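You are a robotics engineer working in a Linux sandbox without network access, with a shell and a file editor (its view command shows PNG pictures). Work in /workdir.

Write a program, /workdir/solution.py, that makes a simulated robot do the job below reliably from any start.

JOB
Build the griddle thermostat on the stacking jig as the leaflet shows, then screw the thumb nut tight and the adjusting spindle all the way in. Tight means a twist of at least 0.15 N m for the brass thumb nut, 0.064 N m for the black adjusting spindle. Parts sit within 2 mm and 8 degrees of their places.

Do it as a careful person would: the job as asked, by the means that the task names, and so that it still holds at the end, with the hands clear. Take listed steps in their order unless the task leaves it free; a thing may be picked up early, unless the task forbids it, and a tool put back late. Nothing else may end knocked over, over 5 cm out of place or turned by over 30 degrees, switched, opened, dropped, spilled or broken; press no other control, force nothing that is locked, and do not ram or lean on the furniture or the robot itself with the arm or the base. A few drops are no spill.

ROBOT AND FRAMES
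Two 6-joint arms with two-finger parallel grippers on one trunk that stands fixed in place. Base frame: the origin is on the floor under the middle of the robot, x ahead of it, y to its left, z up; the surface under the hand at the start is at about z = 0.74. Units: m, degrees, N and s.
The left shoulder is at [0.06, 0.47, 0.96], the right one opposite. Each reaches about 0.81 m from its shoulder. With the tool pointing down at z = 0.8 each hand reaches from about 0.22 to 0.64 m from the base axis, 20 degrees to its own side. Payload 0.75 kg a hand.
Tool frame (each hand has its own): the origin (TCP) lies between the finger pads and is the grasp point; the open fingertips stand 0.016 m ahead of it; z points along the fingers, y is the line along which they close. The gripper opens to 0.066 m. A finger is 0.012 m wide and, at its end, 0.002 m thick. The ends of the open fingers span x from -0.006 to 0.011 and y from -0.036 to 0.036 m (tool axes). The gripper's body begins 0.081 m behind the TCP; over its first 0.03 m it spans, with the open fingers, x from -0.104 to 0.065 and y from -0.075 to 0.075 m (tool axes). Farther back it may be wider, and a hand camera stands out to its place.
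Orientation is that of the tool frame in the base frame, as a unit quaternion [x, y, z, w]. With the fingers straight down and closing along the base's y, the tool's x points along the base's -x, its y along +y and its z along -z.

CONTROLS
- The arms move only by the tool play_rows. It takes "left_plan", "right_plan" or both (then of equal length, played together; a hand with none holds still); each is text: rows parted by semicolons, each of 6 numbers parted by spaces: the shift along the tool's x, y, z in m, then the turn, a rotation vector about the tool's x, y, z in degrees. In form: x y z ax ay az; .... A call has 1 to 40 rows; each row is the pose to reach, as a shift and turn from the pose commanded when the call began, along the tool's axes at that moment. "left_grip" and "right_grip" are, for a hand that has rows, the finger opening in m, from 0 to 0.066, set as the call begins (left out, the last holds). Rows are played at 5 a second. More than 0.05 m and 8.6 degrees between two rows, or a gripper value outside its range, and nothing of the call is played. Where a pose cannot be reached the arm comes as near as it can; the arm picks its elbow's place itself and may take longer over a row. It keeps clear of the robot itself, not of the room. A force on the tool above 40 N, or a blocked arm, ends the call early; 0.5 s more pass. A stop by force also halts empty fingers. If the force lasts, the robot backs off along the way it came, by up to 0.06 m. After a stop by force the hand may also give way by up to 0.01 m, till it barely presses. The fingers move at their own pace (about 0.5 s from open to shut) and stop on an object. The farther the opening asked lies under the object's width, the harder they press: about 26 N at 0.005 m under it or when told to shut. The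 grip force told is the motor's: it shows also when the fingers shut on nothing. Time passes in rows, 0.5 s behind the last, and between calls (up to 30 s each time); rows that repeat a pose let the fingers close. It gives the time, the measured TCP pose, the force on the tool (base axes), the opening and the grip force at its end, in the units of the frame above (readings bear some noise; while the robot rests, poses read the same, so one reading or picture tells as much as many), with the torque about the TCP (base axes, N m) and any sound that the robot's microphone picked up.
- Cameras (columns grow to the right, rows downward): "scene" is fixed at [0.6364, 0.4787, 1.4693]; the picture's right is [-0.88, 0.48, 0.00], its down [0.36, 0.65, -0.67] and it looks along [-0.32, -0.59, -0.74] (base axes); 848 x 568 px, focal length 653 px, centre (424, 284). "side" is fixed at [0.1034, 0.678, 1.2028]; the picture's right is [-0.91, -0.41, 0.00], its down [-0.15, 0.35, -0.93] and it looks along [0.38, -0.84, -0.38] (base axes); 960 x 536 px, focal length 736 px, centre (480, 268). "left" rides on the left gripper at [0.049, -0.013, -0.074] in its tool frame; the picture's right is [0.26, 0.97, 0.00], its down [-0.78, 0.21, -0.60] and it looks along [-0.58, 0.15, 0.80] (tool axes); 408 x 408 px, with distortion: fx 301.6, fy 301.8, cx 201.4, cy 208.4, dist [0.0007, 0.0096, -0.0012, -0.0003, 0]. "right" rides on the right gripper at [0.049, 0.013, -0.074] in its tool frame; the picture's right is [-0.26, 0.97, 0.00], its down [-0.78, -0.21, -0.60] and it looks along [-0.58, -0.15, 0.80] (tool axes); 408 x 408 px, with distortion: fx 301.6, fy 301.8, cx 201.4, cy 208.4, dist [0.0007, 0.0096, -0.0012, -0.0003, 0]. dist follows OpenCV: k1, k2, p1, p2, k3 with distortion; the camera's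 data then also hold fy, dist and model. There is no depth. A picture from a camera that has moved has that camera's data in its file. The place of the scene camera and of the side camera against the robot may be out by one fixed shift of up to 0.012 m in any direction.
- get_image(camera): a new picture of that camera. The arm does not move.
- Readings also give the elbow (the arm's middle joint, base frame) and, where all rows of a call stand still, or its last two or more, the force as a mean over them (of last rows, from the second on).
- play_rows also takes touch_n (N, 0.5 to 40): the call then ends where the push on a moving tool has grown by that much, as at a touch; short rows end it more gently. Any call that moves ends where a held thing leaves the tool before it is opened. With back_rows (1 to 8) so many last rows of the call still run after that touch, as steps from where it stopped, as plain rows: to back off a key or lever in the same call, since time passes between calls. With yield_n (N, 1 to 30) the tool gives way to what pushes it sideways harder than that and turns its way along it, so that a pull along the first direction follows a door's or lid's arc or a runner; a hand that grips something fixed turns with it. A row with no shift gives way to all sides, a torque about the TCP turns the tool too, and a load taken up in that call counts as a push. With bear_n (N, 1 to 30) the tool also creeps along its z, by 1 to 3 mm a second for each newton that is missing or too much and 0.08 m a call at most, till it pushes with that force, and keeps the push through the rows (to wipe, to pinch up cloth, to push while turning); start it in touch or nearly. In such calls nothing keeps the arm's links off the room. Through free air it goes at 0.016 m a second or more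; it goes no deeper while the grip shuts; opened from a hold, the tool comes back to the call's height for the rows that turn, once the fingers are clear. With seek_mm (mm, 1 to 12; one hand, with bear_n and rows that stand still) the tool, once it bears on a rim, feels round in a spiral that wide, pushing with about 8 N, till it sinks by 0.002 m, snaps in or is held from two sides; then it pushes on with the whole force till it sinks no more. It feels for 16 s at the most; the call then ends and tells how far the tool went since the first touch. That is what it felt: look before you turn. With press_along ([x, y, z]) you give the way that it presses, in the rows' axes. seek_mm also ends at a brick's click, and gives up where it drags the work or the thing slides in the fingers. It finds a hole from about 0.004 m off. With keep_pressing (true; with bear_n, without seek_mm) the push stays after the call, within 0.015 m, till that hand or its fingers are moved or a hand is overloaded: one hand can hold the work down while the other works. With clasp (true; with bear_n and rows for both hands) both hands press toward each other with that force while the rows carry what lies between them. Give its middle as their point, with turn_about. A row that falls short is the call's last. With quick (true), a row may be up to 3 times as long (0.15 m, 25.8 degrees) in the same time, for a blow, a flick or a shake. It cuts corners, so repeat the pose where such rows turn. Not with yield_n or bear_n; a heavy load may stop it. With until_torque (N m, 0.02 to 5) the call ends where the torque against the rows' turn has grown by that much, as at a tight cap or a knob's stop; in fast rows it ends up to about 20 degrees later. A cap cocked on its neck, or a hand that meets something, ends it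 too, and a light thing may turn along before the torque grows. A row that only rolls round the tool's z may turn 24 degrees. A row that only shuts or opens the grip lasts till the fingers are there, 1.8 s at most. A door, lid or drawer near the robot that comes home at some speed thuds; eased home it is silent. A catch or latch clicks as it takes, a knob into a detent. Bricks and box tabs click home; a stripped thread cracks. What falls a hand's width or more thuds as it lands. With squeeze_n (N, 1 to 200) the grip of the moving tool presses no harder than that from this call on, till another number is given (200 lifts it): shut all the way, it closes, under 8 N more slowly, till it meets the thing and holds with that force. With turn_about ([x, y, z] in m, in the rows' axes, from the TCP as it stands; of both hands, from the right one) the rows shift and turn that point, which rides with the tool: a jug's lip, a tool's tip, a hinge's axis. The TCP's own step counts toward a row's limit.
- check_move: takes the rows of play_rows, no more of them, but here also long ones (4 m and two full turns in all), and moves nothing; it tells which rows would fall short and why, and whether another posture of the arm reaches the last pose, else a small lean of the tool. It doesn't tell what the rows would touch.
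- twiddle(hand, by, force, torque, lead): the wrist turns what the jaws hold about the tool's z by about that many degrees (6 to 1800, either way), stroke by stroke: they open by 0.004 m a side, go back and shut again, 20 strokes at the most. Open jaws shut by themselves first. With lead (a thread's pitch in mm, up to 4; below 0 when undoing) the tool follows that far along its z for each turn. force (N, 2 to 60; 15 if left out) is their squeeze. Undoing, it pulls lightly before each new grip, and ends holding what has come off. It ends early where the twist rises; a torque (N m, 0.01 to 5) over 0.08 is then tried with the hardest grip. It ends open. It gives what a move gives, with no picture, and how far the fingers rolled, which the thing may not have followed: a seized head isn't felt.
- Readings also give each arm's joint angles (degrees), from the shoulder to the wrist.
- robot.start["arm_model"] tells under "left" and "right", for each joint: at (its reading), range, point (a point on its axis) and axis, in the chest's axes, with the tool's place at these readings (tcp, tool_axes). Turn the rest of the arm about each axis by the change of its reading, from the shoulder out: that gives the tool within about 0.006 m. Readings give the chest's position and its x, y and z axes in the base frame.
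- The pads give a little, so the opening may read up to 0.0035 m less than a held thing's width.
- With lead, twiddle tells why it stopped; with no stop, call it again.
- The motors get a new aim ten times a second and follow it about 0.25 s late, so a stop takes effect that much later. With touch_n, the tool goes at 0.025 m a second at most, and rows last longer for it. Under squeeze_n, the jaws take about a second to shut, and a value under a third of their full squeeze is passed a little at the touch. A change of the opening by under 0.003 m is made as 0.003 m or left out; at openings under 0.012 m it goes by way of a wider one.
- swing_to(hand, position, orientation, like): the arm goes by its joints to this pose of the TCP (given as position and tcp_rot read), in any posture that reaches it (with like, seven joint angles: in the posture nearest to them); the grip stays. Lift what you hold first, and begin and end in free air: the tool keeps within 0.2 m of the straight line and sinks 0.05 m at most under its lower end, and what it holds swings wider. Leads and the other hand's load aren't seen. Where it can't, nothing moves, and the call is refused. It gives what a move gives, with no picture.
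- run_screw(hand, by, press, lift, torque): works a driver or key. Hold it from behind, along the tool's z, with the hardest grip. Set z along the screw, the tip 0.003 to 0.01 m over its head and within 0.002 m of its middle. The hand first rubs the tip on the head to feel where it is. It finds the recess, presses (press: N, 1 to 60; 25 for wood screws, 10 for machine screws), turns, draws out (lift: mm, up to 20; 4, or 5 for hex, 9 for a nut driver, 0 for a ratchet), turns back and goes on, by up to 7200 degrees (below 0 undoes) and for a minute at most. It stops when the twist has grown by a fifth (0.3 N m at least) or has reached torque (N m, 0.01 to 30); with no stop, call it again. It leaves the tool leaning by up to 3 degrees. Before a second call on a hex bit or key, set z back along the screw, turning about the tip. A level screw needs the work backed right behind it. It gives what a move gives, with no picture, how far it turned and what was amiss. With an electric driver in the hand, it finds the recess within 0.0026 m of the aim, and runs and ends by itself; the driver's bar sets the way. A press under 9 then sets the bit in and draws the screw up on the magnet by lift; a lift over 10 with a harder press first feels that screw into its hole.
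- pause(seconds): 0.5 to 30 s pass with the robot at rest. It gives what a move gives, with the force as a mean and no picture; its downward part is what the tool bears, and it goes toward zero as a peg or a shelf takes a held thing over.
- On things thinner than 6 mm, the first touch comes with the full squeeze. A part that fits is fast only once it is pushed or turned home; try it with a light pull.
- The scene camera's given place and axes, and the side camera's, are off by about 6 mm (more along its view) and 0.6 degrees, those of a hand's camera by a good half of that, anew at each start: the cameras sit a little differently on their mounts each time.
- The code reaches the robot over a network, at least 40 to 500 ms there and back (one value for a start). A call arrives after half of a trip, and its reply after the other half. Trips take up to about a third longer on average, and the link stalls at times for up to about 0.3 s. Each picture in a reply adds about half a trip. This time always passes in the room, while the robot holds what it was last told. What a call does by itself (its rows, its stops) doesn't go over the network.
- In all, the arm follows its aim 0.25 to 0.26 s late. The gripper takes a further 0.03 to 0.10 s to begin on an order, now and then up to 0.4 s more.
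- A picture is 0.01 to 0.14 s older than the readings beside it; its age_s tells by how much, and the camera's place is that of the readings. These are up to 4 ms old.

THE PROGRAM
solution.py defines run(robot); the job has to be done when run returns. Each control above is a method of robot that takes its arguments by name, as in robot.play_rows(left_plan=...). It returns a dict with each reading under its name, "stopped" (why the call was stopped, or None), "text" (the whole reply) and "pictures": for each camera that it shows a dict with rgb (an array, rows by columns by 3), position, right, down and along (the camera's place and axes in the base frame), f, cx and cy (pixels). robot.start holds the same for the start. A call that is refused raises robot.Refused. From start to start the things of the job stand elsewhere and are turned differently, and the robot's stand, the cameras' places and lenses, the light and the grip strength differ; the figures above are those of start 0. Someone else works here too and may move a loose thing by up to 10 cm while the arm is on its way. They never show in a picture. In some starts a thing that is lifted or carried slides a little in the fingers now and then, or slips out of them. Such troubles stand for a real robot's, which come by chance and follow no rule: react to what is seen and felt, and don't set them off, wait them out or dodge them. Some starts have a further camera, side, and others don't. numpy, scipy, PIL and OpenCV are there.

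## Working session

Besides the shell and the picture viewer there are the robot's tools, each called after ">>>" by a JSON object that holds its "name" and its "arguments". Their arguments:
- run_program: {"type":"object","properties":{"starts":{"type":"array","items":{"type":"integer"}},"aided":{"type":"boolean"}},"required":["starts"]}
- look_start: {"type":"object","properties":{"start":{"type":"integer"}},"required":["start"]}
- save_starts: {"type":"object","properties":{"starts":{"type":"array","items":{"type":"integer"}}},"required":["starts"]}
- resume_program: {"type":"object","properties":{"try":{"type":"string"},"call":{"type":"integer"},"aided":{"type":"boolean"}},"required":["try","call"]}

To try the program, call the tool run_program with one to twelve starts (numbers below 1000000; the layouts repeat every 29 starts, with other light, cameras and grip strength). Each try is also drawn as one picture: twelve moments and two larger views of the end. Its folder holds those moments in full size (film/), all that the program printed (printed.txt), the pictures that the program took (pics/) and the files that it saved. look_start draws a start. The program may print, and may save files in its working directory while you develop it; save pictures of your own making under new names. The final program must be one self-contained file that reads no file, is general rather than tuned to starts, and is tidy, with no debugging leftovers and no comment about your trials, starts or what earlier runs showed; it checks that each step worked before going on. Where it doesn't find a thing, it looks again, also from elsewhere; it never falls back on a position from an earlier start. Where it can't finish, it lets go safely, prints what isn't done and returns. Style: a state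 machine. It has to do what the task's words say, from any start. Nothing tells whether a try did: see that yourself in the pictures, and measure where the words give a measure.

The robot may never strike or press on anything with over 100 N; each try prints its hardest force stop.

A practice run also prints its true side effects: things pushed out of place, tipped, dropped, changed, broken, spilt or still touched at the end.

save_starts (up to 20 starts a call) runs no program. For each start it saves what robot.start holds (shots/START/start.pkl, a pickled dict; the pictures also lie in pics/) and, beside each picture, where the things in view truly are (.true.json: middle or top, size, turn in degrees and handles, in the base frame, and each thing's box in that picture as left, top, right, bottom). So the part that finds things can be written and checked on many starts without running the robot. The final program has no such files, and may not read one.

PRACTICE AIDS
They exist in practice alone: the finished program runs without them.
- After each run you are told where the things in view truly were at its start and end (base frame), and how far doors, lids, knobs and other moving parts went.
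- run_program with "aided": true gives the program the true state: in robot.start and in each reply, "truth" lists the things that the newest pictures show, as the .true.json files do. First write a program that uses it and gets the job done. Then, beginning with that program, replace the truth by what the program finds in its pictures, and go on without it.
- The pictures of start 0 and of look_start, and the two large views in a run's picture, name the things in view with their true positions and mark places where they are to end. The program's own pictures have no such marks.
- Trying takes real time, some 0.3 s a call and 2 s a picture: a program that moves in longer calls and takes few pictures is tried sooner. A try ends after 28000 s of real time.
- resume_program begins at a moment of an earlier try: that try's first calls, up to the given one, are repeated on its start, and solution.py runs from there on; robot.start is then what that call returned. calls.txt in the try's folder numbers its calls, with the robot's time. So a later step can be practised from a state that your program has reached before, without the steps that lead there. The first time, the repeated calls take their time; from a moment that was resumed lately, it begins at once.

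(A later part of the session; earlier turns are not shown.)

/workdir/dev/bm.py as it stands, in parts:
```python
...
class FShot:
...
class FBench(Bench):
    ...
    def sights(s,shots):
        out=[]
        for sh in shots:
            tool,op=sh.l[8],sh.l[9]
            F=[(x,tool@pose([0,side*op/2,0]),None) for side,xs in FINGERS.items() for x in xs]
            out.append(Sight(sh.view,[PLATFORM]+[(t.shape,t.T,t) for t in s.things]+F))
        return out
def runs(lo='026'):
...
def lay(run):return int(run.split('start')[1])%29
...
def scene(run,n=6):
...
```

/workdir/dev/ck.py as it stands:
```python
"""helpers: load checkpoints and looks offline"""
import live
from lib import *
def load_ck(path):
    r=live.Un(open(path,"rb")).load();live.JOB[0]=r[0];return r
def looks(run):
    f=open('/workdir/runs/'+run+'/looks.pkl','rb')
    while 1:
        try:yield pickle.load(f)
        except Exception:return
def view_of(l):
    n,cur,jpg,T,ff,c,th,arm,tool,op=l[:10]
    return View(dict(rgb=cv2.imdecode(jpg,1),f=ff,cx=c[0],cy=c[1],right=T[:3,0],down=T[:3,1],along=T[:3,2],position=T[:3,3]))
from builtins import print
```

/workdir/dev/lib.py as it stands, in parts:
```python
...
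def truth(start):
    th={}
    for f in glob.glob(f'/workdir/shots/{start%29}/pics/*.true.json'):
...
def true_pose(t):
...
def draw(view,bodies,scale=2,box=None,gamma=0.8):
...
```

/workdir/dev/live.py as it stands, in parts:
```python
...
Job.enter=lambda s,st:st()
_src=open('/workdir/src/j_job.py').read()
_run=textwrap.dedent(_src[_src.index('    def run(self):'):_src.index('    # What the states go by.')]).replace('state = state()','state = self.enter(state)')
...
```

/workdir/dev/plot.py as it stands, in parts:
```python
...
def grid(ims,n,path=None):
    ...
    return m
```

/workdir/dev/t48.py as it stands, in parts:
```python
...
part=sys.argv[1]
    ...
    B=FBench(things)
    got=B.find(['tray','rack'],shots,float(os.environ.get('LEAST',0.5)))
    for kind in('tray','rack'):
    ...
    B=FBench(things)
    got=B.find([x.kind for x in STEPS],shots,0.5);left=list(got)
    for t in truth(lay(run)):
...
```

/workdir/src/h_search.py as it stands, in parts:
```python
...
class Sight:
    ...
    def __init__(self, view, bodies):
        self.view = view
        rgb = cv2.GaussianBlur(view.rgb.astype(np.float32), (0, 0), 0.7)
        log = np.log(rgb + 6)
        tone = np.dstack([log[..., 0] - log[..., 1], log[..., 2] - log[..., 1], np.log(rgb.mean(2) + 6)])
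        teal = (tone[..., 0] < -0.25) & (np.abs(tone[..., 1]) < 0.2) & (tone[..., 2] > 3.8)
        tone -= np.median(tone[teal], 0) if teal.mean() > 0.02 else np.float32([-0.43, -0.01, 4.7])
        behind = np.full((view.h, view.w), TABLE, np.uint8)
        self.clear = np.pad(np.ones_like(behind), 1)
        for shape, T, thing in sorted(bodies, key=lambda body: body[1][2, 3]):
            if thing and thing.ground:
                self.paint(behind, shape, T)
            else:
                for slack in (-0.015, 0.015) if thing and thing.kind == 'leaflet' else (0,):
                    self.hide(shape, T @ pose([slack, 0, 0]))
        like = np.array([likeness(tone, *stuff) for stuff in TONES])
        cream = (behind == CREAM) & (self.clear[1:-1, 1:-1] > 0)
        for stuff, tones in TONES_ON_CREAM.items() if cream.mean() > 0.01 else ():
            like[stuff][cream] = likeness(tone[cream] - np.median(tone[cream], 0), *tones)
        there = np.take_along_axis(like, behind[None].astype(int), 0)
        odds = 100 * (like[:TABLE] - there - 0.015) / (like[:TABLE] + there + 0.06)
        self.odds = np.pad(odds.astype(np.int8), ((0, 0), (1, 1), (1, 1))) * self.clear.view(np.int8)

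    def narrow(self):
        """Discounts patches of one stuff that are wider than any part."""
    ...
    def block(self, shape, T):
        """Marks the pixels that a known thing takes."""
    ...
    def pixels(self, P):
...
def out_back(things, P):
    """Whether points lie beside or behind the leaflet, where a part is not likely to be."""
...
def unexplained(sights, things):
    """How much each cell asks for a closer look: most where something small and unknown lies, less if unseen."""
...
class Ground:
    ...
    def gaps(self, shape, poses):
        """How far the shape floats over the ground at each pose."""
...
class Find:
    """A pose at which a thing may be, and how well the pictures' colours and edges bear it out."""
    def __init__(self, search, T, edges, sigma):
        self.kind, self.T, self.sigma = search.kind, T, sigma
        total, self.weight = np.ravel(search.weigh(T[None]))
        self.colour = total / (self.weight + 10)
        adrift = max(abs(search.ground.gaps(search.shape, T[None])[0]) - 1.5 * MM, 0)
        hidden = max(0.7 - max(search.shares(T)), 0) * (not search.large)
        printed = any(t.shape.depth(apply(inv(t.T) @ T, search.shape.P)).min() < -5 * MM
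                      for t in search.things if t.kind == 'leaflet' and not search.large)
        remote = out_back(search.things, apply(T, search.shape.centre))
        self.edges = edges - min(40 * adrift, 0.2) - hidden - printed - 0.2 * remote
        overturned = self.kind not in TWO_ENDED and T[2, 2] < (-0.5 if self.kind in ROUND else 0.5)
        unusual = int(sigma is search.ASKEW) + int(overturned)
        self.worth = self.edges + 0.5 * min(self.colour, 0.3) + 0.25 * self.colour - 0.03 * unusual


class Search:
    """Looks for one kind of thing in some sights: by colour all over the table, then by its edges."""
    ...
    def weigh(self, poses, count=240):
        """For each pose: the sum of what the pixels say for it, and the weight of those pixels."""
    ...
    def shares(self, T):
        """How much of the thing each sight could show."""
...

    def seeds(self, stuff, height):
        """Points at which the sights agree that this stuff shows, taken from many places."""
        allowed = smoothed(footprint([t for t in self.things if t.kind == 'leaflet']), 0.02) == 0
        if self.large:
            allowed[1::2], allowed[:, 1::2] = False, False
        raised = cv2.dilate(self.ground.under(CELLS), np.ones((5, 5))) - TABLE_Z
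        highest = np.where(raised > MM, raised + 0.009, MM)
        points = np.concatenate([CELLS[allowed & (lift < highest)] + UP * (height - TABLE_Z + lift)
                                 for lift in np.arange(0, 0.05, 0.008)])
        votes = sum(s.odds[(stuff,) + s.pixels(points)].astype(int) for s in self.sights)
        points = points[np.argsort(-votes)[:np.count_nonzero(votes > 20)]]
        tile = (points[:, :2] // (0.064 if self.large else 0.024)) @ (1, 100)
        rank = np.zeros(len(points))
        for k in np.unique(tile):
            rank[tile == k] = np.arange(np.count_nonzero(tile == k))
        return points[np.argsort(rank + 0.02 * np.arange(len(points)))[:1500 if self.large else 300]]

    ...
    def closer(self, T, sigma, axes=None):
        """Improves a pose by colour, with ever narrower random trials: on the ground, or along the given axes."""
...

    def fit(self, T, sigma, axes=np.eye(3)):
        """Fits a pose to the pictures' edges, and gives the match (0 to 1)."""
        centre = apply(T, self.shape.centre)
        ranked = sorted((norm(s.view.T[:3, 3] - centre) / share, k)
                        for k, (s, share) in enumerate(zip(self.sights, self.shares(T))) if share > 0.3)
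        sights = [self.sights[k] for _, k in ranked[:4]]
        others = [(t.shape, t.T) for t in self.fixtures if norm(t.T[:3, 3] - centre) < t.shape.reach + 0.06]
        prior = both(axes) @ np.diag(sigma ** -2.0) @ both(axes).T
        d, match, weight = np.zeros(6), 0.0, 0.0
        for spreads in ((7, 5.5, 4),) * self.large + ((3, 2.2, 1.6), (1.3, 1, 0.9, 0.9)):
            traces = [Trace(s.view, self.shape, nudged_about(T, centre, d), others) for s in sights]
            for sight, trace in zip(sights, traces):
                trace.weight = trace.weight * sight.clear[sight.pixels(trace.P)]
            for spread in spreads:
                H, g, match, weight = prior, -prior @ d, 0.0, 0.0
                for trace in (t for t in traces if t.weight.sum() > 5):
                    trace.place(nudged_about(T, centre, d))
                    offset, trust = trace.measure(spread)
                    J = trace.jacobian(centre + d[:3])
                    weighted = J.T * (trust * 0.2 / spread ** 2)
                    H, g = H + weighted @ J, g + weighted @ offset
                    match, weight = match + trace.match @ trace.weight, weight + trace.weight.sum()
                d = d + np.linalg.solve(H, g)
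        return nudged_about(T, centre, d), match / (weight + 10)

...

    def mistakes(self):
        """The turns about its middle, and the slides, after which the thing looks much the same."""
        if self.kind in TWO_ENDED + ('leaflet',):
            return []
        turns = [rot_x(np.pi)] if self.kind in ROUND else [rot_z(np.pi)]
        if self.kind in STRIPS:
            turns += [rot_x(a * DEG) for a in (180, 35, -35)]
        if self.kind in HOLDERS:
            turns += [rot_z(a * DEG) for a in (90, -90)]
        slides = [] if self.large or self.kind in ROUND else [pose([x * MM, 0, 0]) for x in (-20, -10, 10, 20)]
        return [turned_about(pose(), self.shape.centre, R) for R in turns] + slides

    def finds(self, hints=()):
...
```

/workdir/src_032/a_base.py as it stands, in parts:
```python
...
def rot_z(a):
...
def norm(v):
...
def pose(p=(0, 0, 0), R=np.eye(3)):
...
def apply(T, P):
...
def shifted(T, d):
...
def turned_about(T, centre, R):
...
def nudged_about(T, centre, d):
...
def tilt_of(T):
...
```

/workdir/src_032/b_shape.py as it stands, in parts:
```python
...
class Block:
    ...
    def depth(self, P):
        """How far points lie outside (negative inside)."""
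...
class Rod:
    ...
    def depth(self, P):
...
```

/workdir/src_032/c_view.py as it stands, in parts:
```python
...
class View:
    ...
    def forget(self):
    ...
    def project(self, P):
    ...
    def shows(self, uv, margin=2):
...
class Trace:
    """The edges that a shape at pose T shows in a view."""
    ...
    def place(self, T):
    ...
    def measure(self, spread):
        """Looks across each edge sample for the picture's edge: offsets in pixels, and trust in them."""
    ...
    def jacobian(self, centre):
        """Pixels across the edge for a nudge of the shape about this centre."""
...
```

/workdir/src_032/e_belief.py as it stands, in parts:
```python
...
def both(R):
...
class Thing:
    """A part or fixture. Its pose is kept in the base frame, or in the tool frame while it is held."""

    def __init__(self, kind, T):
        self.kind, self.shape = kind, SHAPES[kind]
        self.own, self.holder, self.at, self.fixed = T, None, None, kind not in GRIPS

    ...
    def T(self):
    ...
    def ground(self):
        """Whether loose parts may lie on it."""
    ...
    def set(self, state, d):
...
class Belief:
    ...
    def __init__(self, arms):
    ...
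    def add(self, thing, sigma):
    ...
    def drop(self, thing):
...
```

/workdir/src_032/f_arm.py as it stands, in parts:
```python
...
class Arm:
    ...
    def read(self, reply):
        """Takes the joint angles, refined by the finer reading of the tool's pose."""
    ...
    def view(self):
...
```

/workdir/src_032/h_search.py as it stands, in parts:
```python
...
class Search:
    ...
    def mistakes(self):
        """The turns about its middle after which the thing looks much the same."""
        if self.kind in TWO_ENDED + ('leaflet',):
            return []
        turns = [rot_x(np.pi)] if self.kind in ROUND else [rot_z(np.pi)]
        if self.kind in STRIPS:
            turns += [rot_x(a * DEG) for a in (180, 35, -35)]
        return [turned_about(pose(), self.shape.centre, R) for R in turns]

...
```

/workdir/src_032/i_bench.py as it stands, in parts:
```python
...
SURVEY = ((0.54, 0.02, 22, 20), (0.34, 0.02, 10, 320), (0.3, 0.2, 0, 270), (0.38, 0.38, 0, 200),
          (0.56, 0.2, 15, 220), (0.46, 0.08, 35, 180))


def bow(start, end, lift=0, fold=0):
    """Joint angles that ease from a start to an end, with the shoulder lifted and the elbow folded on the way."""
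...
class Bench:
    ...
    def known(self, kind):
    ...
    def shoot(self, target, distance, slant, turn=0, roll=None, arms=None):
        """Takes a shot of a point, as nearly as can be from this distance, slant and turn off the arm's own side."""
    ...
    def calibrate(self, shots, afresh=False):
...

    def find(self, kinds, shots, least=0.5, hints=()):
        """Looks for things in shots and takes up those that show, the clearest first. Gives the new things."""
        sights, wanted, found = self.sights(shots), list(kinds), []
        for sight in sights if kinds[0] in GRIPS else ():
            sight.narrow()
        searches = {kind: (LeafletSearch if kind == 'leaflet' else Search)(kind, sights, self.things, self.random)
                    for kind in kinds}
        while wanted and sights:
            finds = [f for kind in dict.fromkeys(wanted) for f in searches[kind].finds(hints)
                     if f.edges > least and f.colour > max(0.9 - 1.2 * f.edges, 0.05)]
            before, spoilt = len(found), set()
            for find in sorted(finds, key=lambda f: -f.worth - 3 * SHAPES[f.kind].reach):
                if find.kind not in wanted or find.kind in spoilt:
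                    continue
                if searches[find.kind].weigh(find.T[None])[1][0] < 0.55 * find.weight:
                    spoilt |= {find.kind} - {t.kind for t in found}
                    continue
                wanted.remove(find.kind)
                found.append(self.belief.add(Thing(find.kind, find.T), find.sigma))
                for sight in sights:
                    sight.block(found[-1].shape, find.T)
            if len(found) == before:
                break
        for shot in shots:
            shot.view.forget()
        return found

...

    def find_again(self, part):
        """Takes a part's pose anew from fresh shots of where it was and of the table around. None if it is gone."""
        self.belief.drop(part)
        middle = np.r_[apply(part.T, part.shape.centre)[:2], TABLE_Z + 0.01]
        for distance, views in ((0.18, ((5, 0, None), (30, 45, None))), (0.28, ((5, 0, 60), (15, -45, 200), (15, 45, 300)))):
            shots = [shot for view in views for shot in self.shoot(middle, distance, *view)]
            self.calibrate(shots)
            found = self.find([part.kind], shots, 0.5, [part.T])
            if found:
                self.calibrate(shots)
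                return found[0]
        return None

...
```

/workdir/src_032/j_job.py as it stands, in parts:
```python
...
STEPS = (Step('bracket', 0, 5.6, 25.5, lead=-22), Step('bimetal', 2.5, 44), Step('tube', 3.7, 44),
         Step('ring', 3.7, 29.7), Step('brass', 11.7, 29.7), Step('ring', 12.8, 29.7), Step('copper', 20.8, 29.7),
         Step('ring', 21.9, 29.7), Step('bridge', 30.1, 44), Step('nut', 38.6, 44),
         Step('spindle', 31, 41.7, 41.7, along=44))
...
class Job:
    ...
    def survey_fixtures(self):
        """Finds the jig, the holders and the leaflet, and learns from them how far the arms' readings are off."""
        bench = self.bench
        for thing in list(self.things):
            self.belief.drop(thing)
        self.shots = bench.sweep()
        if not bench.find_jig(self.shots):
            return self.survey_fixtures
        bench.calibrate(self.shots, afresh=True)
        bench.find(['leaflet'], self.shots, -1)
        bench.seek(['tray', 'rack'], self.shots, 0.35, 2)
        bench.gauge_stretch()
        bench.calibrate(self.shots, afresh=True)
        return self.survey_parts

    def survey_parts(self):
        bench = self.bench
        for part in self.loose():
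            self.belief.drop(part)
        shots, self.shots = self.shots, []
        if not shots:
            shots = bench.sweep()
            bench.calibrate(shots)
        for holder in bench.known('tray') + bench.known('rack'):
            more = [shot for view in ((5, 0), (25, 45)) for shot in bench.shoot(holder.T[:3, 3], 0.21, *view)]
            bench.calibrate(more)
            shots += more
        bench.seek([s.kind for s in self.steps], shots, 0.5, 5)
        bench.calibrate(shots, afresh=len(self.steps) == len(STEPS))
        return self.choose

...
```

```bash
cd /workdir && python3 - <<'E'
p='src/h_search.py';s=open(p).read()
s=s.replace('''        """The turns about its middle, and the slides, after which the thing looks much the same."""''','''        """The turns about its middle after which the thing looks much the same."""''')
s=s.replace('''        slides = [] if self.large or self.kind in ROUND else [pose([x * MM, 0, 0]) for x in (-20, -10, 10, 20)]
        return [turned_about(pose(), self.shape.centre, R) for R in turns] + slides
''','''        return [turned_about(pose(), self.shape.centre, R) for R in turns]
''')
old=s[s.index("    def fit(self, T, sigma"):s.index("    def mistakes(self):")]
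new='''    def traces(self, T):
        """The thing's edges at a pose, in the few sights that show it best."""
        centre = apply(T, self.shape.centre)
        ranked = sorted((norm(s.view.T[:3, 3] - centre) / share, k)
                        for k, (s, share) in enumerate(zip(self.sights, self.shares(T))) if share > 0.3)
        others = [(t.shape, t.T) for t in self.fixtures if norm(t.T[:3, 3] - centre) < t.shape.reach + 0.06]
        traces = [Trace(self.sights[k].view, self.shape, T, others) for _, k in ranked[:4]]
        for (_, k), trace in zip(ranked, traces):
            trace.weight = trace.weight * self.sights[k].clear[self.sights[k].pixels(trace.P)]
        return [trace for trace in traces if trace.weight.sum() > 5]

    def fit(self, T, sigma, axes=np.eye(3)):
        """Fits a pose to the pictures' edges, and gives the match (0 to 1)."""
        centre = apply(T, self.shape.centre)
        prior = both(axes) @ np.diag(sigma ** -2.0) @ both(axes).T
        d, match, weight = np.zeros(6), 0.0, 0.0
        for spreads in ((7, 5.5, 4),) * self.large + ((3, 2.2, 1.6), (1.3, 1, 0.9, 0.9)):
            traces = self.traces(nudged_about(T, centre, d))
            for spread in spreads:
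                H, g, match, weight = prior, -prior @ d, 0.0, 0.0
                for trace in traces:
                    trace.place(nudged_about(T, centre, d))
                    offset, trust = trace.measure(spread)
                    J = trace.jacobian(centre + d[:3])
                    weighted = J.T * (trust * 0.2 / spread ** 2)
                    H, g = H + weighted @ J, g + weighted @ offset
                    match, weight = match + trace.match @ trace.weight, weight + trace.weight.sum()
                d = d + np.linalg.solve(H, g)
        return nudged_about(T, centre, d), match / (weight + 10)

    def slid(self, T):
        """The pose moved along the thing's length to where its edges match best."""
        poses, matches = [T @ pose([x * MM, 0, 0]) for x in range(-24, 25, 3)], np.zeros(17)
        for trace, (k, S) in itertools.product(self.traces(T), enumerate(poses)):
            trace.place(S)
            trace.measure(2.2)
            matches[k] += trace.match @ trace.weight
        return poses[matches.argmax()]

    def refine(self, T):
        found = []
        for sigma in (self.AT_REST,) if self.large else (self.AT_REST, self.ASKEW):
            found.append(Find(self, *self.fit(self.closer(T, sigma), sigma), sigma))
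        best = max(found, key=lambda f: f.worth)
        if best.edges > 0.25 and not self.large and self.kind not in ROUND:
            found.append(Find(self, *self.fit(self.slid(best.T), best.sigma), best.sigma))
        return found

'''
s=s.replace(old,new)
open(p,'w').write(s)
E
cd dev;export OPENBLAS_NUM_THREADS=1; python3 t49.py 029_start97:bracket 026_start39:bracket > /tmp/a.txt & python3 t49.py 028_start102:bracket 032_start181:bridge > /tmp/b.txt; wait; cat /tmp/a.txt /tmp/b.txt | grep -v "d[0-9][0-9][0-9]"
```

```text
029_start97:bracket true [591.96  39.14 762.  ] y-128 t0 rate 1.34 seen 11 from true: c0.38 e0.67 | c0.39 e0.51 | c0.38 e0.67
    stuff 0 [614.66  64.81 762.  ] y50 t0 r1.55 d34 y53 c0.51 e0.43 | y53 c0.51 e0.43 | y53 c0.51 e0.43
    stuff 0 [597.34  43.19 762.  ] y-130 t0 r1.41 d7 y-127 c0.48 e0.32 | y-128 c0.47 e0.32 | y-128 c0.37 e0.68
    stuff 0 [590.66  32.81 762.  ] y50 t0 r1.26 d6 y53 c0.38 e0.31 | y51 c0.38 e0.21 | y52 c0.44 e0.33
    stuff 0 [606.53  31.83 750.55] y50 t90 r0.50 d16 y50 c0.10 e0.18 | y43 c0.15 e0.13
    stuff 0 [615.35  43.1  750.55] y-130 t90 r0.48 d24 y-128 c0.17 e0.15 | y-128 c0.09 e0.15
026_start39:bracket true [592.77  40.32 762.  ] y-127 t0 rate 1.05 seen 10 from true: c0.36 e0.55 | c0.35 e0.57 | c0.31 e0.74
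    stuff 0 [601.34  51.19 762.  ] y-130 t0 r1.23 d14 y-127 c0.43 e0.36 | y-128 c0.44 e0.37 | y-128 c0.31 e0.74
    stuff 0 [614.66  64.81 762.  ] y50 t0 r1.18 d33 y53 c0.39 e0.43 | y53 c0.38 e0.42 | y53 c0.38 e0.42
    stuff 0 [590.66  36.81 762.  ] y50 t0 r0.97 d4 y53 c0.33 e0.32 | y53 c0.34 e0.31 | y53 c0.36 e0.36
028_start102:bracket true [243.85 -85.35 762.  ] y-51 t0 rate 0.80 seen 2 from true: c0.48 e0.73 | c0.50 e0.73 | c0.49 e0.73
    stuff 0 [245.19 -87.34 762.  ] y140 t0 r0.71 d2 y130 c0.62 e0.34 | y130 c0.62 e0.34 | y129 c0.62 e0.35
    stuff 0 [232.2  -71.53 762.  ] y-50 t0 r0.71 d18 y-51 c0.55 e0.36 | y-51 c0.53 e0.42 | y-51 c0.50 e0.74
    stuff 0 [233.47 -92.17 750.55] y130 t90 r0.51 d12 y134 c0.37 e0.22 | y131 c0.34 e0.24
    stuff 0 [224.65 -80.9  750.55] y-50 t90 r0.49 d20 y-51 c0.31 e0.17 | y-49 c0.34 e0.17
    stuff 0 [226.25 -57.35 762.  ] y120 t0 r0.43 d33 y129 c0.57 e0.55 | y129 c0.57 e0.47 | y129 c0.57 e0.54
    stuff 0 [209.47 -64.17 750.55] y130 t90 r0.23 d40 
    stuff 0 [196.65 -48.9  750.55] y-50 t90 r0.19 d60 
032_start181:bridge true [ 492.89 -287.38  758.  ] y-78 t0 rate 0.18 seen 7 from true: c0.16 e0.32 | c0.38 e0.46 | c0.37 e0.50
    stuff 0 [ 490.31 -289.2   748.75] y-80 t98 r0.40 d3 y-81 c0.34 e0.21 | y-79 c0.43 e0.38 | y-79 c0.38 e0.50
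    stuff 0 [ 482.87 -283.19  748.75] y-70 t98 r0.08 d11 y-65 c0.26 e0.06 | y-64 c0.25 e0.06
    stuff 1 [ 489.01 -284.4   756.75] y-80 t98 r0.61 d5 y-80 c0.30 e0.04 | y-79 c0.38 e0.50 | y-79 c0.37 e0.50
    stuff 1 [ 486.52 -288.    756.75] y-70 t98 r0.46 d6 y-65 c0.26 e0.05 | y-64 c0.24 e0.06
    stuff 1 [ 487.   -284.74  761.8 ] y-80 t0 r0.40 d6 y-77 c0.16 e0.31 | y-78 c0.36 e0.46 | y-79 c0.38 e0.46
    stuff 1 [ 487.15 -285.86  752.02] y-80 t169 r0.26 d6 y-78 c0.12 e0.25 | y-77 c0.20 e0.28 | y-78 c0.20 e0.23
    stuff 1 [ 501.48 -316.    748.75] y110 t98 r0.07 d30 y112 c0.03 e0.19 | y102 c0.20 e0.17
```

```bash
cd /workdir && python3 - <<'E'
p='src/i_bench.py';s=open(p).read()
old=s[s.index("    def find(self, kinds"):s.index("    def find_again(self")]
new='''    def find(self, kinds, shots, least=FAINT, hints=()):
        """Looks for things in shots and takes up those that show, the clear and large ones first. Gives the new things."""
        sights, wanted, found = self.sights(shots), list(kinds), []
        for sight in sights if kinds[0] in GRIPS else ():
            sight.narrow()
        searches = {kind: (LeafletSearch if kind == 'leaflet' else Search)(kind, sights, self.things, self.random)
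                    for kind in kinds}
        while wanted and sights:
            finds = [f for kind in dict.fromkeys(wanted) for f in searches[kind].finds(hints)
                     if f.edges > least and f.colour > max(0.85 - 1.2 * f.edges, 0.05)]
            clear = {f.kind for f in finds if f.edges > CLEAR}
            before, spoilt = len(found), set(wanted) - clear if clear else set()
            for find in sorted(finds, key=lambda f: -f.worth - 5 * SHAPES[f.kind].reach):
                if find.kind not in wanted or find.kind in spoilt:
                    continue
                if searches[find.kind].weigh(find.T[None])[1][0] < 0.55 * find.weight:
                    spoilt |= {find.kind} - {t.kind for t in found}
                    continue
                wanted.remove(find.kind)
                found.append(self.belief.add(Thing(find.kind, find.T, find.edges < CLEAR), find.sigma))
                for sight in sights:
                    sight.block(found[-1].shape, find.T)
            if len(found) == before:
                break
        for shot in shots:
            shot.view.forget()
        return found

    def seek(self, kinds, shots, least, rounds):
        """Finds things. While some are missing, takes shots of what is not accounted for and judges faint finds anew."""
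        wanted = list(kinds)
        interest = np.exp(-norm(CELLS[..., :2] - (0.42, 0)) ** 2 / 0.4) * (1 - 0.9 * out_back(self.things, CELLS))
        for rounds_left in range(rounds, -1, -1):
            found = self.find(wanted, shots, least)
            if len(found) == len(wanted) or not rounds_left:
                break
            need = unexplained(self.sights(shots), self.things)
            for k in range(3):
                spot = CELLS[np.unravel_index((need * interest).argmax(), need.shape)]
                more = self.shoot(spot, 0.2, 12 * k, 40 * (rounds_left % 3 - 1))
                self.calibrate(more)
                shots += more
                interest *= 1 - 0.65 * np.exp(-(norm(CELLS - spot) / 0.07) ** 2)
            for thing in found:
                if thing.faint:
                    self.belief.drop(thing)
                else:
                    wanted.remove(thing.kind)

'''
s=s.replace(old,new)
s=s.replace("found = self.find([part.kind], shots, 0.5, [part.T])","found = self.find([part.kind], shots, hints=[part.T])")
s=s.replace("""          (0.56, 0.2, 15, 220), (0.46, 0.08, 35, 180))
""","""          (0.56, 0.2, 15, 220), (0.46, 0.08, 35, 180))
# How well a find's edges must match to count at all, and to be beyond doubt.
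FAINT, CLEAR = 0.43, 0.68
""")
open(p,'w').write(s)
p='src/e_belief.py';s=open(p).read()
s=s.replace("""    def __init__(self, kind, T):
        self.kind, self.shape = kind, SHAPES[kind]
""","""    def __init__(self, kind, T, faint=False):
        self.kind, self.shape, self.faint = kind, SHAPES[kind], faint
""")
open(p,'w').write(s)
p='src/j_job.py';s=open(p).read()
s=s.replace("bench.seek(['tray', 'rack'], self.shots, 0.35, 2)","bench.seek(HOLDERS, self.shots, 0.48, 2)")
s=s.replace("bench.seek([s.kind for s in self.steps], shots, 0.5, 5)","bench.seek([s.kind for s in self.steps], shots, FAINT, 5)")
s=s.replace("for holder in bench.known('tray') + bench.known('rack'):","for holder in [t for t in self.things if t.kind in HOLDERS]:")
open(p,'w').write(s)
E
cd dev; sed -i "s/got=B.find(\[x.kind for x in STEPS\],shots,0.5)/got=B.find([x.kind for x in STEPS],shots)/; s/os.environ.get('LEAST',0.5)/os.environ.get('LEAST',0.48)/" t48.py; export OPENBLAS_NUM_THREADS=1; (python3 t48.py 0/2 > /tmp/s0.txt 2>&1 &); (python3 t48.py 1/2 > /tmp/s1.txt 2>&1 &); sleep 570; cat /tmp/s0.txt /tmp/s1.txt
```

```text
026_start29 L0 | 7s 56s
026_start33 L4 | 7s 69s
026_start37 L8 | 8s 137s
026_start39 L10 | 11s 70s
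027_start59 L1 | 10s 93s
027_start62 L4 | 7s 56s
026_start31 L2 | 7s 40s
026_start34 L5 | 11s 60s
026_start38 L9 | 10s 70s
026_start55 L26 miss-ring(t0) FALSE-ring[203. 391. 751.] | 9s 56s
027_start60 L2 | 7s 60s
027_start67 L9 | 7s 45s
027_start70 L12 | 11s 96s
027_start75 L17 | 7s 59s
```

```bash
cd /workdir; cat /tmp/s0.txt /tmp/s1.txt; pgrep -af t48; diff -rq src src_032
```

```text
026_start29 L0 | 7s 56s
026_start33 L4 | 7s 69s
026_start37 L8 | 8s 137s
026_start39 L10 | 11s 70s
027_start59 L1 | 10s 93s
027_start62 L4 | 7s 56s
027_start69 L11 | 8s 89s
027_start74 L16 | 7s 51s
027_start76 L18 | 10s 67s
028_start100 L13 | 7s 71s
028_start102 L15 | 7s 48s
028_start107 L20 | 7s 74s
028_start110 L23 | 6s 63s
028_start93 L6 | 7s 64s
029_start104 L17 | 6s 66s
029_start112 L25 | 6s 52s
029_start115 L28 miss-spindle(t67) FALSE-spindle[ 484. -348.  750.] | 7s 62s
029_start123 L7 miss-bracket(t0) | 8s 66s
029_start95 L8 | 6s 48s
031_start152 L7 miss-bracket(t0) | 9s 79s
032_start156 L11 | 6s 51s
032_start158 L13 | 6s 52s
032_start160 L15 | 6s 48s
032_start162 L17 | 7s 41s
032_start210 L7 miss-bracket(t0) | 8s 63s
026_start31 L2 | 7s 40s
026_start34 L5 | 11s 60s
026_start38 L9 | 10s 70s
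026_start55 L26 miss-ring(t0) FALSE-ring[203. 391. 751.] | 9s 56s
027_start60 L2 | 7s 60s
027_start67 L9 | 7s 45s
027_start70 L12 | 11s 96s
027_start75 L17 | 7s 59s
027_start84 L26 miss-ring(t0) | 8s 76s
028_start101 L14 | 7s 72s
028_start106 L19 | 6s 72s
028_start108 L21 | 7s 62s
028_start90 L3 | 8s 72s
028_start94 L7 miss-bracket(t0) | 7s 80s
029_start111 L24 | 8s 51s
029_start114 L27 | 6s 39s
029_start118 L2 | 7s 39s
029_start129 L13 | 6s 67s
029_start97 L10 | 9s 48s
032_start155 L10 | 5s 60s
032_start157 L12 miss-ring(t0) | 8s 49s
032_start159 L14 | 7s 64s
032_start161 L16 | 9s 80s
032_start181 L7 miss-bracket(t0) | 9s 69s
Files src/d_things.py and src_032/d_things.py differ
Files src/e_belief.py and src_032/e_belief.py differ
Files src/h_search.py and src_032/h_search.py differ
Files src/i_bench.py and src_032/i_bench.py differ
Files src/j_job.py and src_032/j_job.py differ
```

```bash
cd /workdir/dev && cat > t55.py <<'E'
from bm import *
ims=[]
for run,kind,c in(('026_start55','ring',(.203,.391,.751)),('029_start115','spindle',(.484,-.348,.75))):
    B,shots,d,th=scene(run);S=B.sights(shots);c=np.array(c)
    for x in S:x.narrow()
    print([(t['name'],t['centre'],t['yaw'],t['tilt']) for t in truth(lay(run)) if NAMES[t['name']]==kind],d)
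    s=Search(kind,S,B.things,B.random);F=[f for f in s.finds() if norm(apply(f.T,s.shape.centre)-c)<.02]
    for f in F[:3]:print(apply(f.T,s.shape.centre)*1e3,'t%.0f c%.2f e%.2f'%(tilt_of(f.T)/DEG,f.colour,f.edges),np.round(s.shares(f.T),1))
    o=sorted([(norm(x.view.T[:3,3]-c),k) for k,x in enumerate(S) if x.view.shows(x.view.project(c),-10)])[:3]
    row=[]
    for dist,k in o:
        v=S[k].view;u=v.project(c);row.append(cv2.resize(draw(v,[(s.shape,f.T) for f in F[:1]],4,(u[0],u[1],v.f*.07/dist)),(400,400)))
    ims+=row+[np.zeros((400,400,3),np.uint8)]*(3-len(row))
grid(ims,3,'/workdir/v/a.png')
E
export OPENBLAS_NUM_THREADS=1; python3 t55.py
```

```text
[('white ceramic ring', [0.385, -0.202, 0.744], 153.0, 0), ('white ceramic ring', [0.245, -0.366, 0.744], 28.0, 0), ('white ceramic ring', [0.382, -0.386, 0.744], 136.0, 0)] [ 0.01 -0.    0.  ]
[('black adjusting spindle', [0.473, -0.349, 0.749], 134.0, 67)] [-0. -0.  0.]
[ 483.93 -352.09  749.19] t67 c0.31 e0.45 [0.  0.  0.  0.  0.  0.  0.  0.  0.  0.1 0.  0.  0.  0.  0.  0.  0.  0.  0.7 0.  0.  0.  0.  0. ]
[ 484.05 -351.6   749.89] t71 c0.28 e0.50 [0.  0.  0.  0.  0.  0.  0.  0.  0.  0.1 0.  0.  0.  0.  0.  0.  0.  0.  0.7 0.  0.  0.  0.  0. ]
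[ 474.58 -349.6   749.86] t75 c0.37 e0.35 [0.  0.  0.  0.  0.  0.  0.  0.  0.  0.1 0.  0.  0.  0.  0.  0.  0.  0.  0.6 0.  0.  0.  0.  0. ]
```

View /workdir/v/a.png

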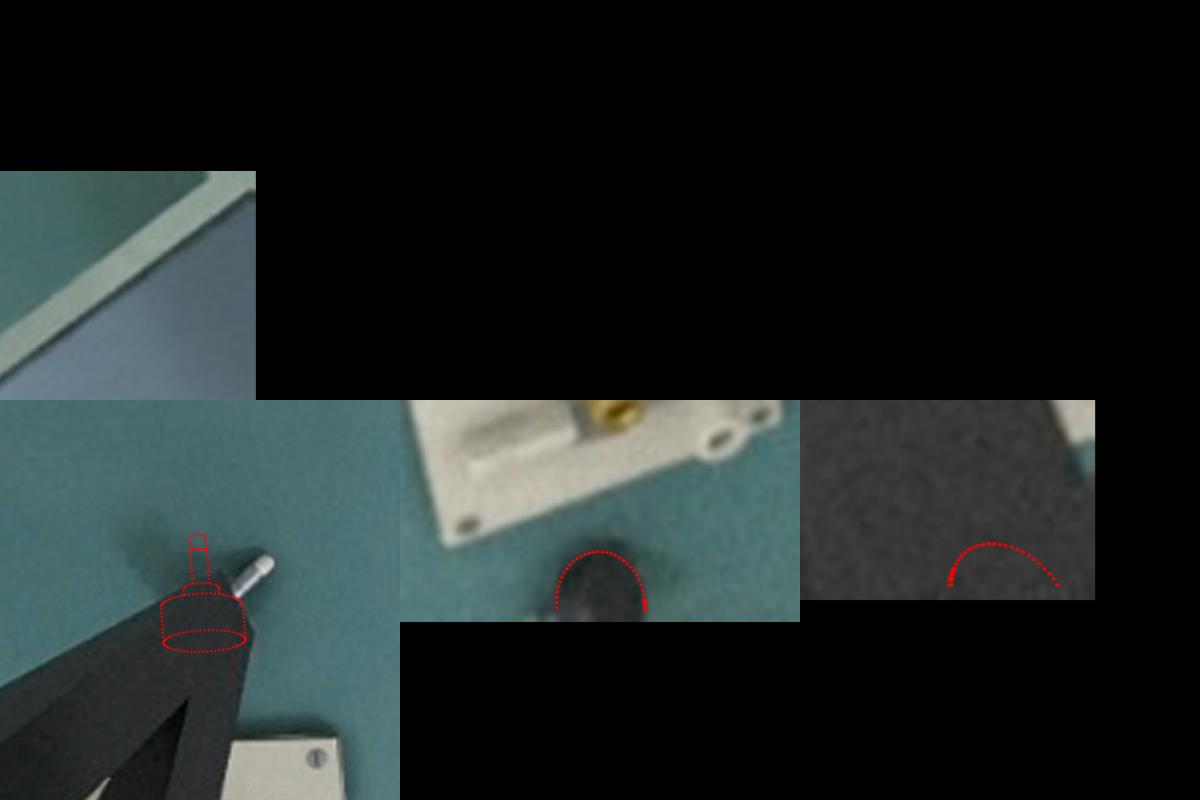

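```bash
cd /workdir/dev && cat > t56.py <<'E'
"""noise floor: best finds with all true parts known"""
from bm import *
R=runs();part=sys.argv[1];R=[r for r in R if lay(r) in(26,7,12,20,23,10,3,6,15)][int(part[0])::int(part[2])]
for run in R:
    try:B,shots,d,th=scene(run,30)
    except Exception:continue
    tr=[np.array(t['centre'])+d for t in truth(lay(run))]
    B.things+= [Thing(k,T) for k,T in th if k in GRIPS and min(norm(apply(T,SHAPES[k].centre)-c) for c in tr)<.01]
    S=B.sights(shots);s=run+' L%d n%d'%(lay(run),len(shots))
    for x in S:x.narrow()
    for kind in dict.fromkeys(x.kind for x in STEPS):
        F=[f for f in Search(kind,S,B.things,B.random).finds() if min(norm(apply(f.T,SHAPES[kind].centre)-c) for c in tr)>.04 and f.edges>.36]
        if F:f=F[0];s+=' | %s %s t%.0f e%.2f c%.2f'%(kind,np.round(apply(f.T,SHAPES[kind].centre)*1e3),tilt_of(f.T)/DEG,f.edges,f.colour)
    print(s,flush=True)
E
export OPENBLAS_NUM_THREADS=1; timeout 560 python3 t56.py 0/2 > /tmp/a.txt 2>&1 & timeout 560 python3 t56.py 1/2 > /tmp/b.txt 2>&1; wait; cat /tmp/a.txt /tmp/b.txt; cd ../runs; for r in 026_start55 027_start84 032_start157 027_start70 029_start123 032_start210 032_start181; do echo $r; grep -m9 "^   find" $r/log.txt | cut -c1-90 | tail -n +4; done
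```

```text
026_start39 L10 n24 | bimetal [413. 555. 741.] t172 e0.36 c0.26
027_start70 L12 n24
028_start102 L15 n24 | bimetal [397. 552. 741.] t171 e0.40 c0.15
028_start110 L23 n24 | ring [524. 231. 758.] t105 e0.36 c0.48
028_start93 L6 n24 | bimetal [378. 558. 745.] t144 e0.37 c0.22
029_start123 L7 n27
031_start152 L7 n24 | bimetal [636. 552. 745.] t0 e0.36 c0.16
032_start157 L12 n29 | ring [630. 153. 752.] t101 e0.50 c0.58 | bridge [211. 600. 748.] t124 e0.46 c0.31
032_start181 L7 n37 | bimetal [631. 552. 749.] t154 e0.46 c0.16
026_start55 L26 n24 | bracket [244. 411. 752.] t115 e0.42 c0.30 | bimetal [372. 392. 747.] t123 e0.45 c0.31 | ring [208. 391. 751.] t90 e0.72 c0.24 | bridge [244. 397. 751.] t117 e0.48 c0.44
027_start84 L26 n29 | bracket [236. 418. 750.] t90 e0.58 c-0.02 | bridge [242. 397. 762.] t110 e0.49 c0.26
028_start107 L20 n24 | bimetal [251. 511. 745.] t1 e0.63 c0.39 | bridge [240. 575. 746.] t0 e0.43 c0.09
028_start90 L3 n24
028_start94 L7 n27
029_start97 L10 n24 | bimetal [640. 549. 741.] t171 e0.37 c0.27
032_start155 L10 n43 | bridge [207. 542. 756.] t64 e0.41 c0.26
032_start160 L15 n24 | bimetal [407. 551. 747.] t155 e0.41 c0.23
032_start210 L7 n36 | bimetal [210. 559. 745.] t136 e0.41 c0.38
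026_start55
   find 11 in 22 : brass [476.9 -17.0 763.1] y-90 t0; copper [322.8 -115.6 746.9] y42 t4; 
   find 1 in 2 : bracket [475.2 102.9 762.2] y-80 t0 1.0s
   find 1 in 2 : bimetal [434.7 -23.6 761.7] y-90 t0 0.8s
   find 1 in 2 : tube [623.5 -225.6 752.2] y17 t1 0.2s
   find 1 in 2 : ring [389.9 -202.3 744.1] y5 t0 0.3s
   find 1 in 2 : brass [476.5 -17.0 762.8] y-90 t0 1.1s
027_start84
   find 11 in 22 : copper [320.7 -118.0 746.2] y42 t4; brass [475.5 -20.7 763.0] y-90 t0; 
   find 1 in 25 :  1.0s
   find 1 in 28 : ring [247.0 -369.3 744.0] y6 t0 1.3s
   find 1 in 2 :  0.8s
   find 1 in 3 : bracket [473.7 100.3 762.3] y-81 t1 1.3s
   find 1 in 2 : bimetal [433.8 -27.0 761.8] y-90 t0 0.7s
032_start157
   find 11 in 22 : copper [387.8 3.9 746.1] y11 t3; brass [491.0 185.6 762.9] y-90 t0; bra
   find 1 in 24 :  1.0s
   find 1 in 27 : ring [587.3 -332.0 744.0] y2 t0 1.9s
   find 1 in 2 : bracket [391.9 -70.6 762.2] y-34 t0 1.0s
   find 1 in 2 : bimetal [436.1 183.1 761.8] y-97 t0 1.1s
   find 1 in 2 : tube [382.5 94.2 753.1] y-6 t1 0.3s
027_start70
   find 11 in 22 : brass [489.9 184.9 762.8] y-90 t0; copper [386.6 3.8 746.3] y11 t4; bra
   find 1 in 2 : bracket [390.6 -71.0 762.5] y-34 t1 0.9s
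   find 1 in 2 : bimetal [435.1 182.7 761.8] y-97 t0 0.8s
   find 1 in 2 : tube [381.5 93.8 753.0] y-7 t0 0.2s
   find 1 in 2 : ring [425.5 -396.8 744.1] y-10 t0 0.3s
   find 1 in 2 : brass [490.0 185.1 762.1] y-90 t2 0.9s
029_start123
   find 11 in 22 : copper [313.3 -67.5 745.8] y5 t3; brass [479.6 131.5 763.5] y-90 t1; ri
   find 1 in 25 : bracket [234.5 -336.2 762.1] y-94 t0 1.9s
   find 1 in 2 : spindle [465.3 -86.2 755.6] y-60 t102 0.8s
   find 1 in 2 : bracket [234.9 -336.3 760.1] y-94 t1 0.8s
   find 1 in 2 : bimetal [437.9 125.2 762.3] y-91 t0 0.5s
   find 1 in 2 : bimetal [406.8 93.2 754.9] y-140 t20 0.5s
032_start210
   find 11 in 22 : copper [310.0 -67.7 746.1] y5 t4; ring [551.8 -147.7 744.1] y-3 t0; rin
   find 2 in 24 : bracket [231.5 -336.6 762.2] y-94 t0 6.0s
   find 1 in 27 :  4.5s
   find 1 in 30 :  3.3s
   find 1 in 32 :  3.8s
   find 1 in 34 :  5.2s
032_start181
   find 11 in 22 : copper [308.5 -66.5 747.4] y5 t3; brass [474.3 132.6 763.1] y-90 t0; ri
   find 2 in 25 : bracket [229.4 -334.4 762.1] y-94 t0 7.7s
   find 1 in 28 :  1.9s
   find 1 in 31 :  2.5s
   find 1 in 33 :  4.4s
   find 1 in 35 :  1.8s
```

```bash
cd /workdir && python3 - <<'E'
p='src/h_search.py';s=open(p).read()
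s=s.replace("""        odds = 100 * (like[:TABLE]""","""        self.strange = np.pad((behind == TABLE) & (there[0] < 0.05), 1)
        odds = 100 * (like[:TABLE]""")
s=s.replace("""    def seeds(self, stuff, height):
""","""    def strangeness(self, T):
        \"\"\"How much of the ground around a pose does not look like the table, as at its edge.\"\"\"
        around = np.array([rot_z(a * DEG)[:, 0] for a in range(0, 360, 10)]) * (self.shape.reach + 0.01)
        around += np.r_[apply(T, self.shape.centre)[:2], TABLE_Z]
        strange, clear = np.hstack([[s.strange[s.pixels(around)], s.clear[s.pixels(around)]] for s in self.sights])
        return (strange * clear).sum() / (clear.sum() + 3)

    def seeds(self, stuff, height):
""")
open(p,'w').write(s)
E
cd dev && cat > t57.py <<'E'
from bm import *
R=runs();part=sys.argv[1];R=R[int(part[0])::int(part[2])];out=[]
FALSE={'026_start55':[('ring',208,391),('bridge',244,397),('bimetal',372,392)],'027_start84':[('bracket',236,418),('bridge',242,397)],'028_start107':[('bimetal',251,511),('bridge',240,575)],'032_start157':[('ring',630,153),('bridge',211,600)],'032_start181':[('bimetal',631,552)],'028_start102':[('bimetal',397,552)]}
for run in R:
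    try:B,shots,d,th=scene(run,30)
    except Exception:continue
    S=B.sights(shots)
    for t in truth(lay(run)):
        k=NAMES[t['name']];out.append((round(float(Search(k,S,B.things,B.random).strangeness(shifted(true_pose(t),d))),2),run,k))
    for k,x,y in FALSE.get(run,()):print('false',run,k,'%.2f'%Search(k,S,B.things,B.random).strangeness(pose(np.array([x,y,745])*MM-SHAPES[k].centre)))
print(sorted(out)[::-1][:12],np.median([o[0] for o in out]))
E
export OPENBLAS_NUM_THREADS=1; python3 t57.py 0/2 > /tmp/a.txt 2>&1 & python3 t57.py 1/2 > /tmp/b.txt 2>&1; wait; cat /tmp/a.txt /tmp/b.txt
```

```text
false 028_start102 bimetal 0.46
false 028_start107 bimetal 0.44
false 028_start107 bridge 0.75
[(0.54, '028_start110', 'ring'), (0.22, '028_start93', 'nut'), (0.14, '029_start95', 'ring'), (0.14, '029_start95', 'nut'), (0.14, '029_start115', 'nut'), (0.14, '028_start93', 'spindle'), (0.14, '026_start29', 'nut'), (0.13, '032_start156', 'spindle'), (0.13, '028_start110', 'nut'), (0.12, '028_start107', 'nut'), (0.11, '032_start156', 'nut'), (0.1, '029_start123', 'nut')] 0.02
false 026_start55 ring 0.66
false 026_start55 bridge 0.65
false 026_start55 bimetal 0.39
false 027_start84 bracket 0.52
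false 027_start84 bridge 0.47
false 032_start157 ring 0.08
false 032_start157 bridge 0.53
false 032_start181 bimetal 0.28
[(0.36, '028_start90', 'nut'), (0.15, '032_start157', 'ring'), (0.14, '029_start111', 'ring'), (0.14, '027_start84', 'tube'), (0.13, '032_start181', 'ring'), (0.13, '028_start108', 'ring'), (0.12, '029_start118', 'ring'), (0.12, '029_start118', 'ring'), (0.12, '028_start101', 'nut'), (0.12, '027_start67', 'spindle'), (0.11, '032_start159', 'nut'), (0.11, '028_start94', 'ring')] 0.02
```

```bash
cd /workdir && python3 - <<'E'
p='src/h_search.py';s=open(p).read()
old=s[s.index("        adrift = max(abs("):s.index("        overturned =")]
new='''        adrift = max(abs(search.ground.gaps(search.shape, T[None])[0]) - 1.5 * MM, 0)
        self.edges = edges - min(40 * adrift, 0.2) - 0.2 * out_back(search.things, apply(T, search.shape.centre))
        if not search.large:
            hidden, astray = max(0.7 - max(search.shares(T)), 0), max(search.strangeness(T) - 0.2, 0)
            printed = any(t.shape.depth(apply(inv(t.T) @ T, search.shape.P)).min() < -5 * MM
                          for t in search.things if t.kind == 'leaflet')
            self.edges -= hidden + astray + printed
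'''
s=s.replace(old,new)
open(p,'w').write(s)
p='src/i_bench.py';s=open(p).read()
s=s.replace("def seek(self, kinds, shots, least, rounds):","def seek(self, kinds, shots):")
s=s.replace("""        for rounds_left in range(rounds, -1, -1):
            found = self.find(wanted, shots, least)
""","""        for rounds_left in range(5, -1, -1):
            found = self.find(wanted, shots, FAINT + 0.02 * rounds_left)
""")
open(p,'w').write(s)
p='src/j_job.py';s=open(p).read()
s=s.replace("bench.seek(HOLDERS, self.shots, 0.48, 2)","bench.seek(HOLDERS, self.shots)")
s=s.replace("bench.seek([s.kind for s in self.steps], shots, FAINT, 5)","bench.seek([s.kind for s in self.steps], shots)")
open(p,'w').write(s)
E
sed -n '/^class Find/,/^class Search/p' src/h_search.py
cd dev; cat > t58.py <<'E'
"""replay of locate (find_again) searches and jig spotting on recorded runs"""
from bm import *
R=runs('028');part=sys.argv[1];R=R[int(part[0])::int(part[2])]
for run in R:
    L=[l for l in looks(run) if l[1]=='locate' or l[1]=='pick'];groups=[];prev=None
    for l in L:
        if l[1]=='locate':
            if prev is None or prev[1]!='locate' or prev[0]!=l[0]-1:groups.append([])
            groups[-1].append(l)
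        prev=l
    s=run
    for g in groups:
        if len(g)!=4 or len(g[2][6])!=len(g[0][6])+1:continue
        kind,T=g[-1][6][-1];order=[x.kind for x in STEPS]
        things=[Thing(k,X) for k,X in g[-1][6][:-1]];jig=[t for t in things if t.kind=='jig'][0]
        for t in things:t.fixed|=t.kind in GRIPS and norm(apply(inv(jig.T),t.T[:3,3])[:2])<.003 
        B=FBench(things);S=B.sights([FShot(l) for l in g[2:]])
        for x in S:x.narrow()
        F=Search(kind,S,things,B.random).finds([shifted(T,np.array([.002,-.002,0]))]);f=F[0]
        dd=norm(apply(f.T,SHAPES[kind].centre)-apply(T,SHAPES[kind].centre))*1e3;da=np.arccos(np.clip(f.T[:3,2]@T[:3,2] if kind not in TWO_ENDED else abs(f.T[:3,2]@T[:3,2]),-1,1))/DEG
        if dd>2 or da>10 or f.edges<.55 or f.colour<.35:s+=' | %s look%d d%.1f a%.0f e%.2f c%.2f'%(kind,g[0][0],dd,da,f.edges,f.colour)
        else:s+=' .'
    print(s,flush=True)
E
export OPENBLAS_NUM_THREADS=1; timeout 560 python3 t58.py 0/2 > /tmp/a.txt 2>&1 & timeout 560 python3 t58.py 1/2 > /tmp/b.txt 2>&1; wait; cat /tmp/a.txt /tmp/b.txt
```

```text
class Find:
    """A pose at which a thing may be, and how well the pictures' colours and edges bear it out."""

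    def __init__(self, search, T, edges, sigma):
        self.kind, self.T, self.sigma = search.kind, T, sigma
        total, self.weight = np.ravel(search.weigh(T[None]))
        self.colour = total / (self.weight + 10)
        adrift = max(abs(search.ground.gaps(search.shape, T[None])[0]) - 1.5 * MM, 0)
        self.edges = edges - min(40 * adrift, 0.2) - 0.2 * out_back(search.things, apply(T, search.shape.centre))
        if not search.large:
            hidden, astray = max(0.7 - max(search.shares(T)), 0), max(search.strangeness(T) - 0.2, 0)
            printed = any(t.shape.depth(apply(inv(t.T) @ T, search.shape.P)).min() < -5 * MM
                          for t in search.things if t.kind == 'leaflet')
            self.edges -= hidden + astray + printed
        overturned = self.kind not in TWO_ENDED and T[2, 2] < (-0.5 if self.kind in ROUND else 0.5)
        unusual = int(sigma is search.ASKEW) + int(overturned)
        self.worth = self.edges + 0.5 * min(self.colour, 0.3) + 0.25 * self.colour - 0.03 * unusual


class Search:
028_start100 . . . . . . . . . . .
028_start102 . . . . . . . . . . . | bridge look213 d0.1 a0 e0.50 c0.62 .
028_start107 . . | bimetal look94 d0.0 a0 e0.52 c0.80 . . . . . . . . . .
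028_start110 . . . . . . . . . . . . . . . .
028_start93 . . . . . . . . . . . . .
029_start104 . . . . . . . . . . | bridge look205 d0.2 a0 e0.54 c0.55 . | spindle look265 d0.0 a0 e0.54 c0.60
029_start112 . . . . . . . . . . . .
029_start115 . . . . . . . . . . .
029_start123 . . . . . . . . . . | bridge look212 d1.3 a0 e-0.90 c0.00 . . .
029_start95 . . . . . . . . . . . .
031_start152 | spindle look73 d0.0 a0 e0.53 c0.51 . . . . . . . . . . | bridge look268 d268.5 a88 e0.61 c0.44 | bridge look304 d194.8 a114 e0.62 c0.48 . .
032_start156 . . . . . . . . . . . .
032_start158 | spindle look90 d0.1 a0 e0.53 c0.63 . . . . . . . . . | bridge look227 d0.4 a0 e0.52 c0.58 . .
032_start160 . . . . . . . . . . . . .
032_start162 . . . . . . . . . . . .
032_start210 . . . . . . . . . . . . .
028_start101 . . . . . . . . . . . | spindle look285 d0.0 a0 e0.54 c0.64
028_start106 . . . . . . . . . | spindle look313 d0.1 a0 e0.54 c0.68
028_start108 . . . . . . . . . . . .
028_start90 . . . . . . . . . . . .
028_start94 | spindle look77 d0.7 a0 e0.51 c0.51 . | bracket look155 d2.7 a2 e-1.70 c0.00
029_start111 . . . . . . . . . . . .
029_start114 . . . . . . . . . . .
029_start118 . . . . . . . . . . . . . .
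029_start129 . . . . . . . . . . . .
029_start97 . . . . . . . . . | spindle look256 d0.1 a0 e0.52 c0.67
032_start155 . . . . . . | brass look190 d0.1 a0 e0.40 c0.81 . . . | bridge look374 d4.9 a35 e-0.10 c0.51 . | spindle look432 d0.2 a0 e0.49 c0.69
032_start157 . . . . . . . . . . . .
032_start159 . . . . . . . . . . .
032_start161 . . . . . . . . . . . .
032_start181 | spindle look101 d0.1 a0 e0.48 c0.48 . . . . . . . . .
```

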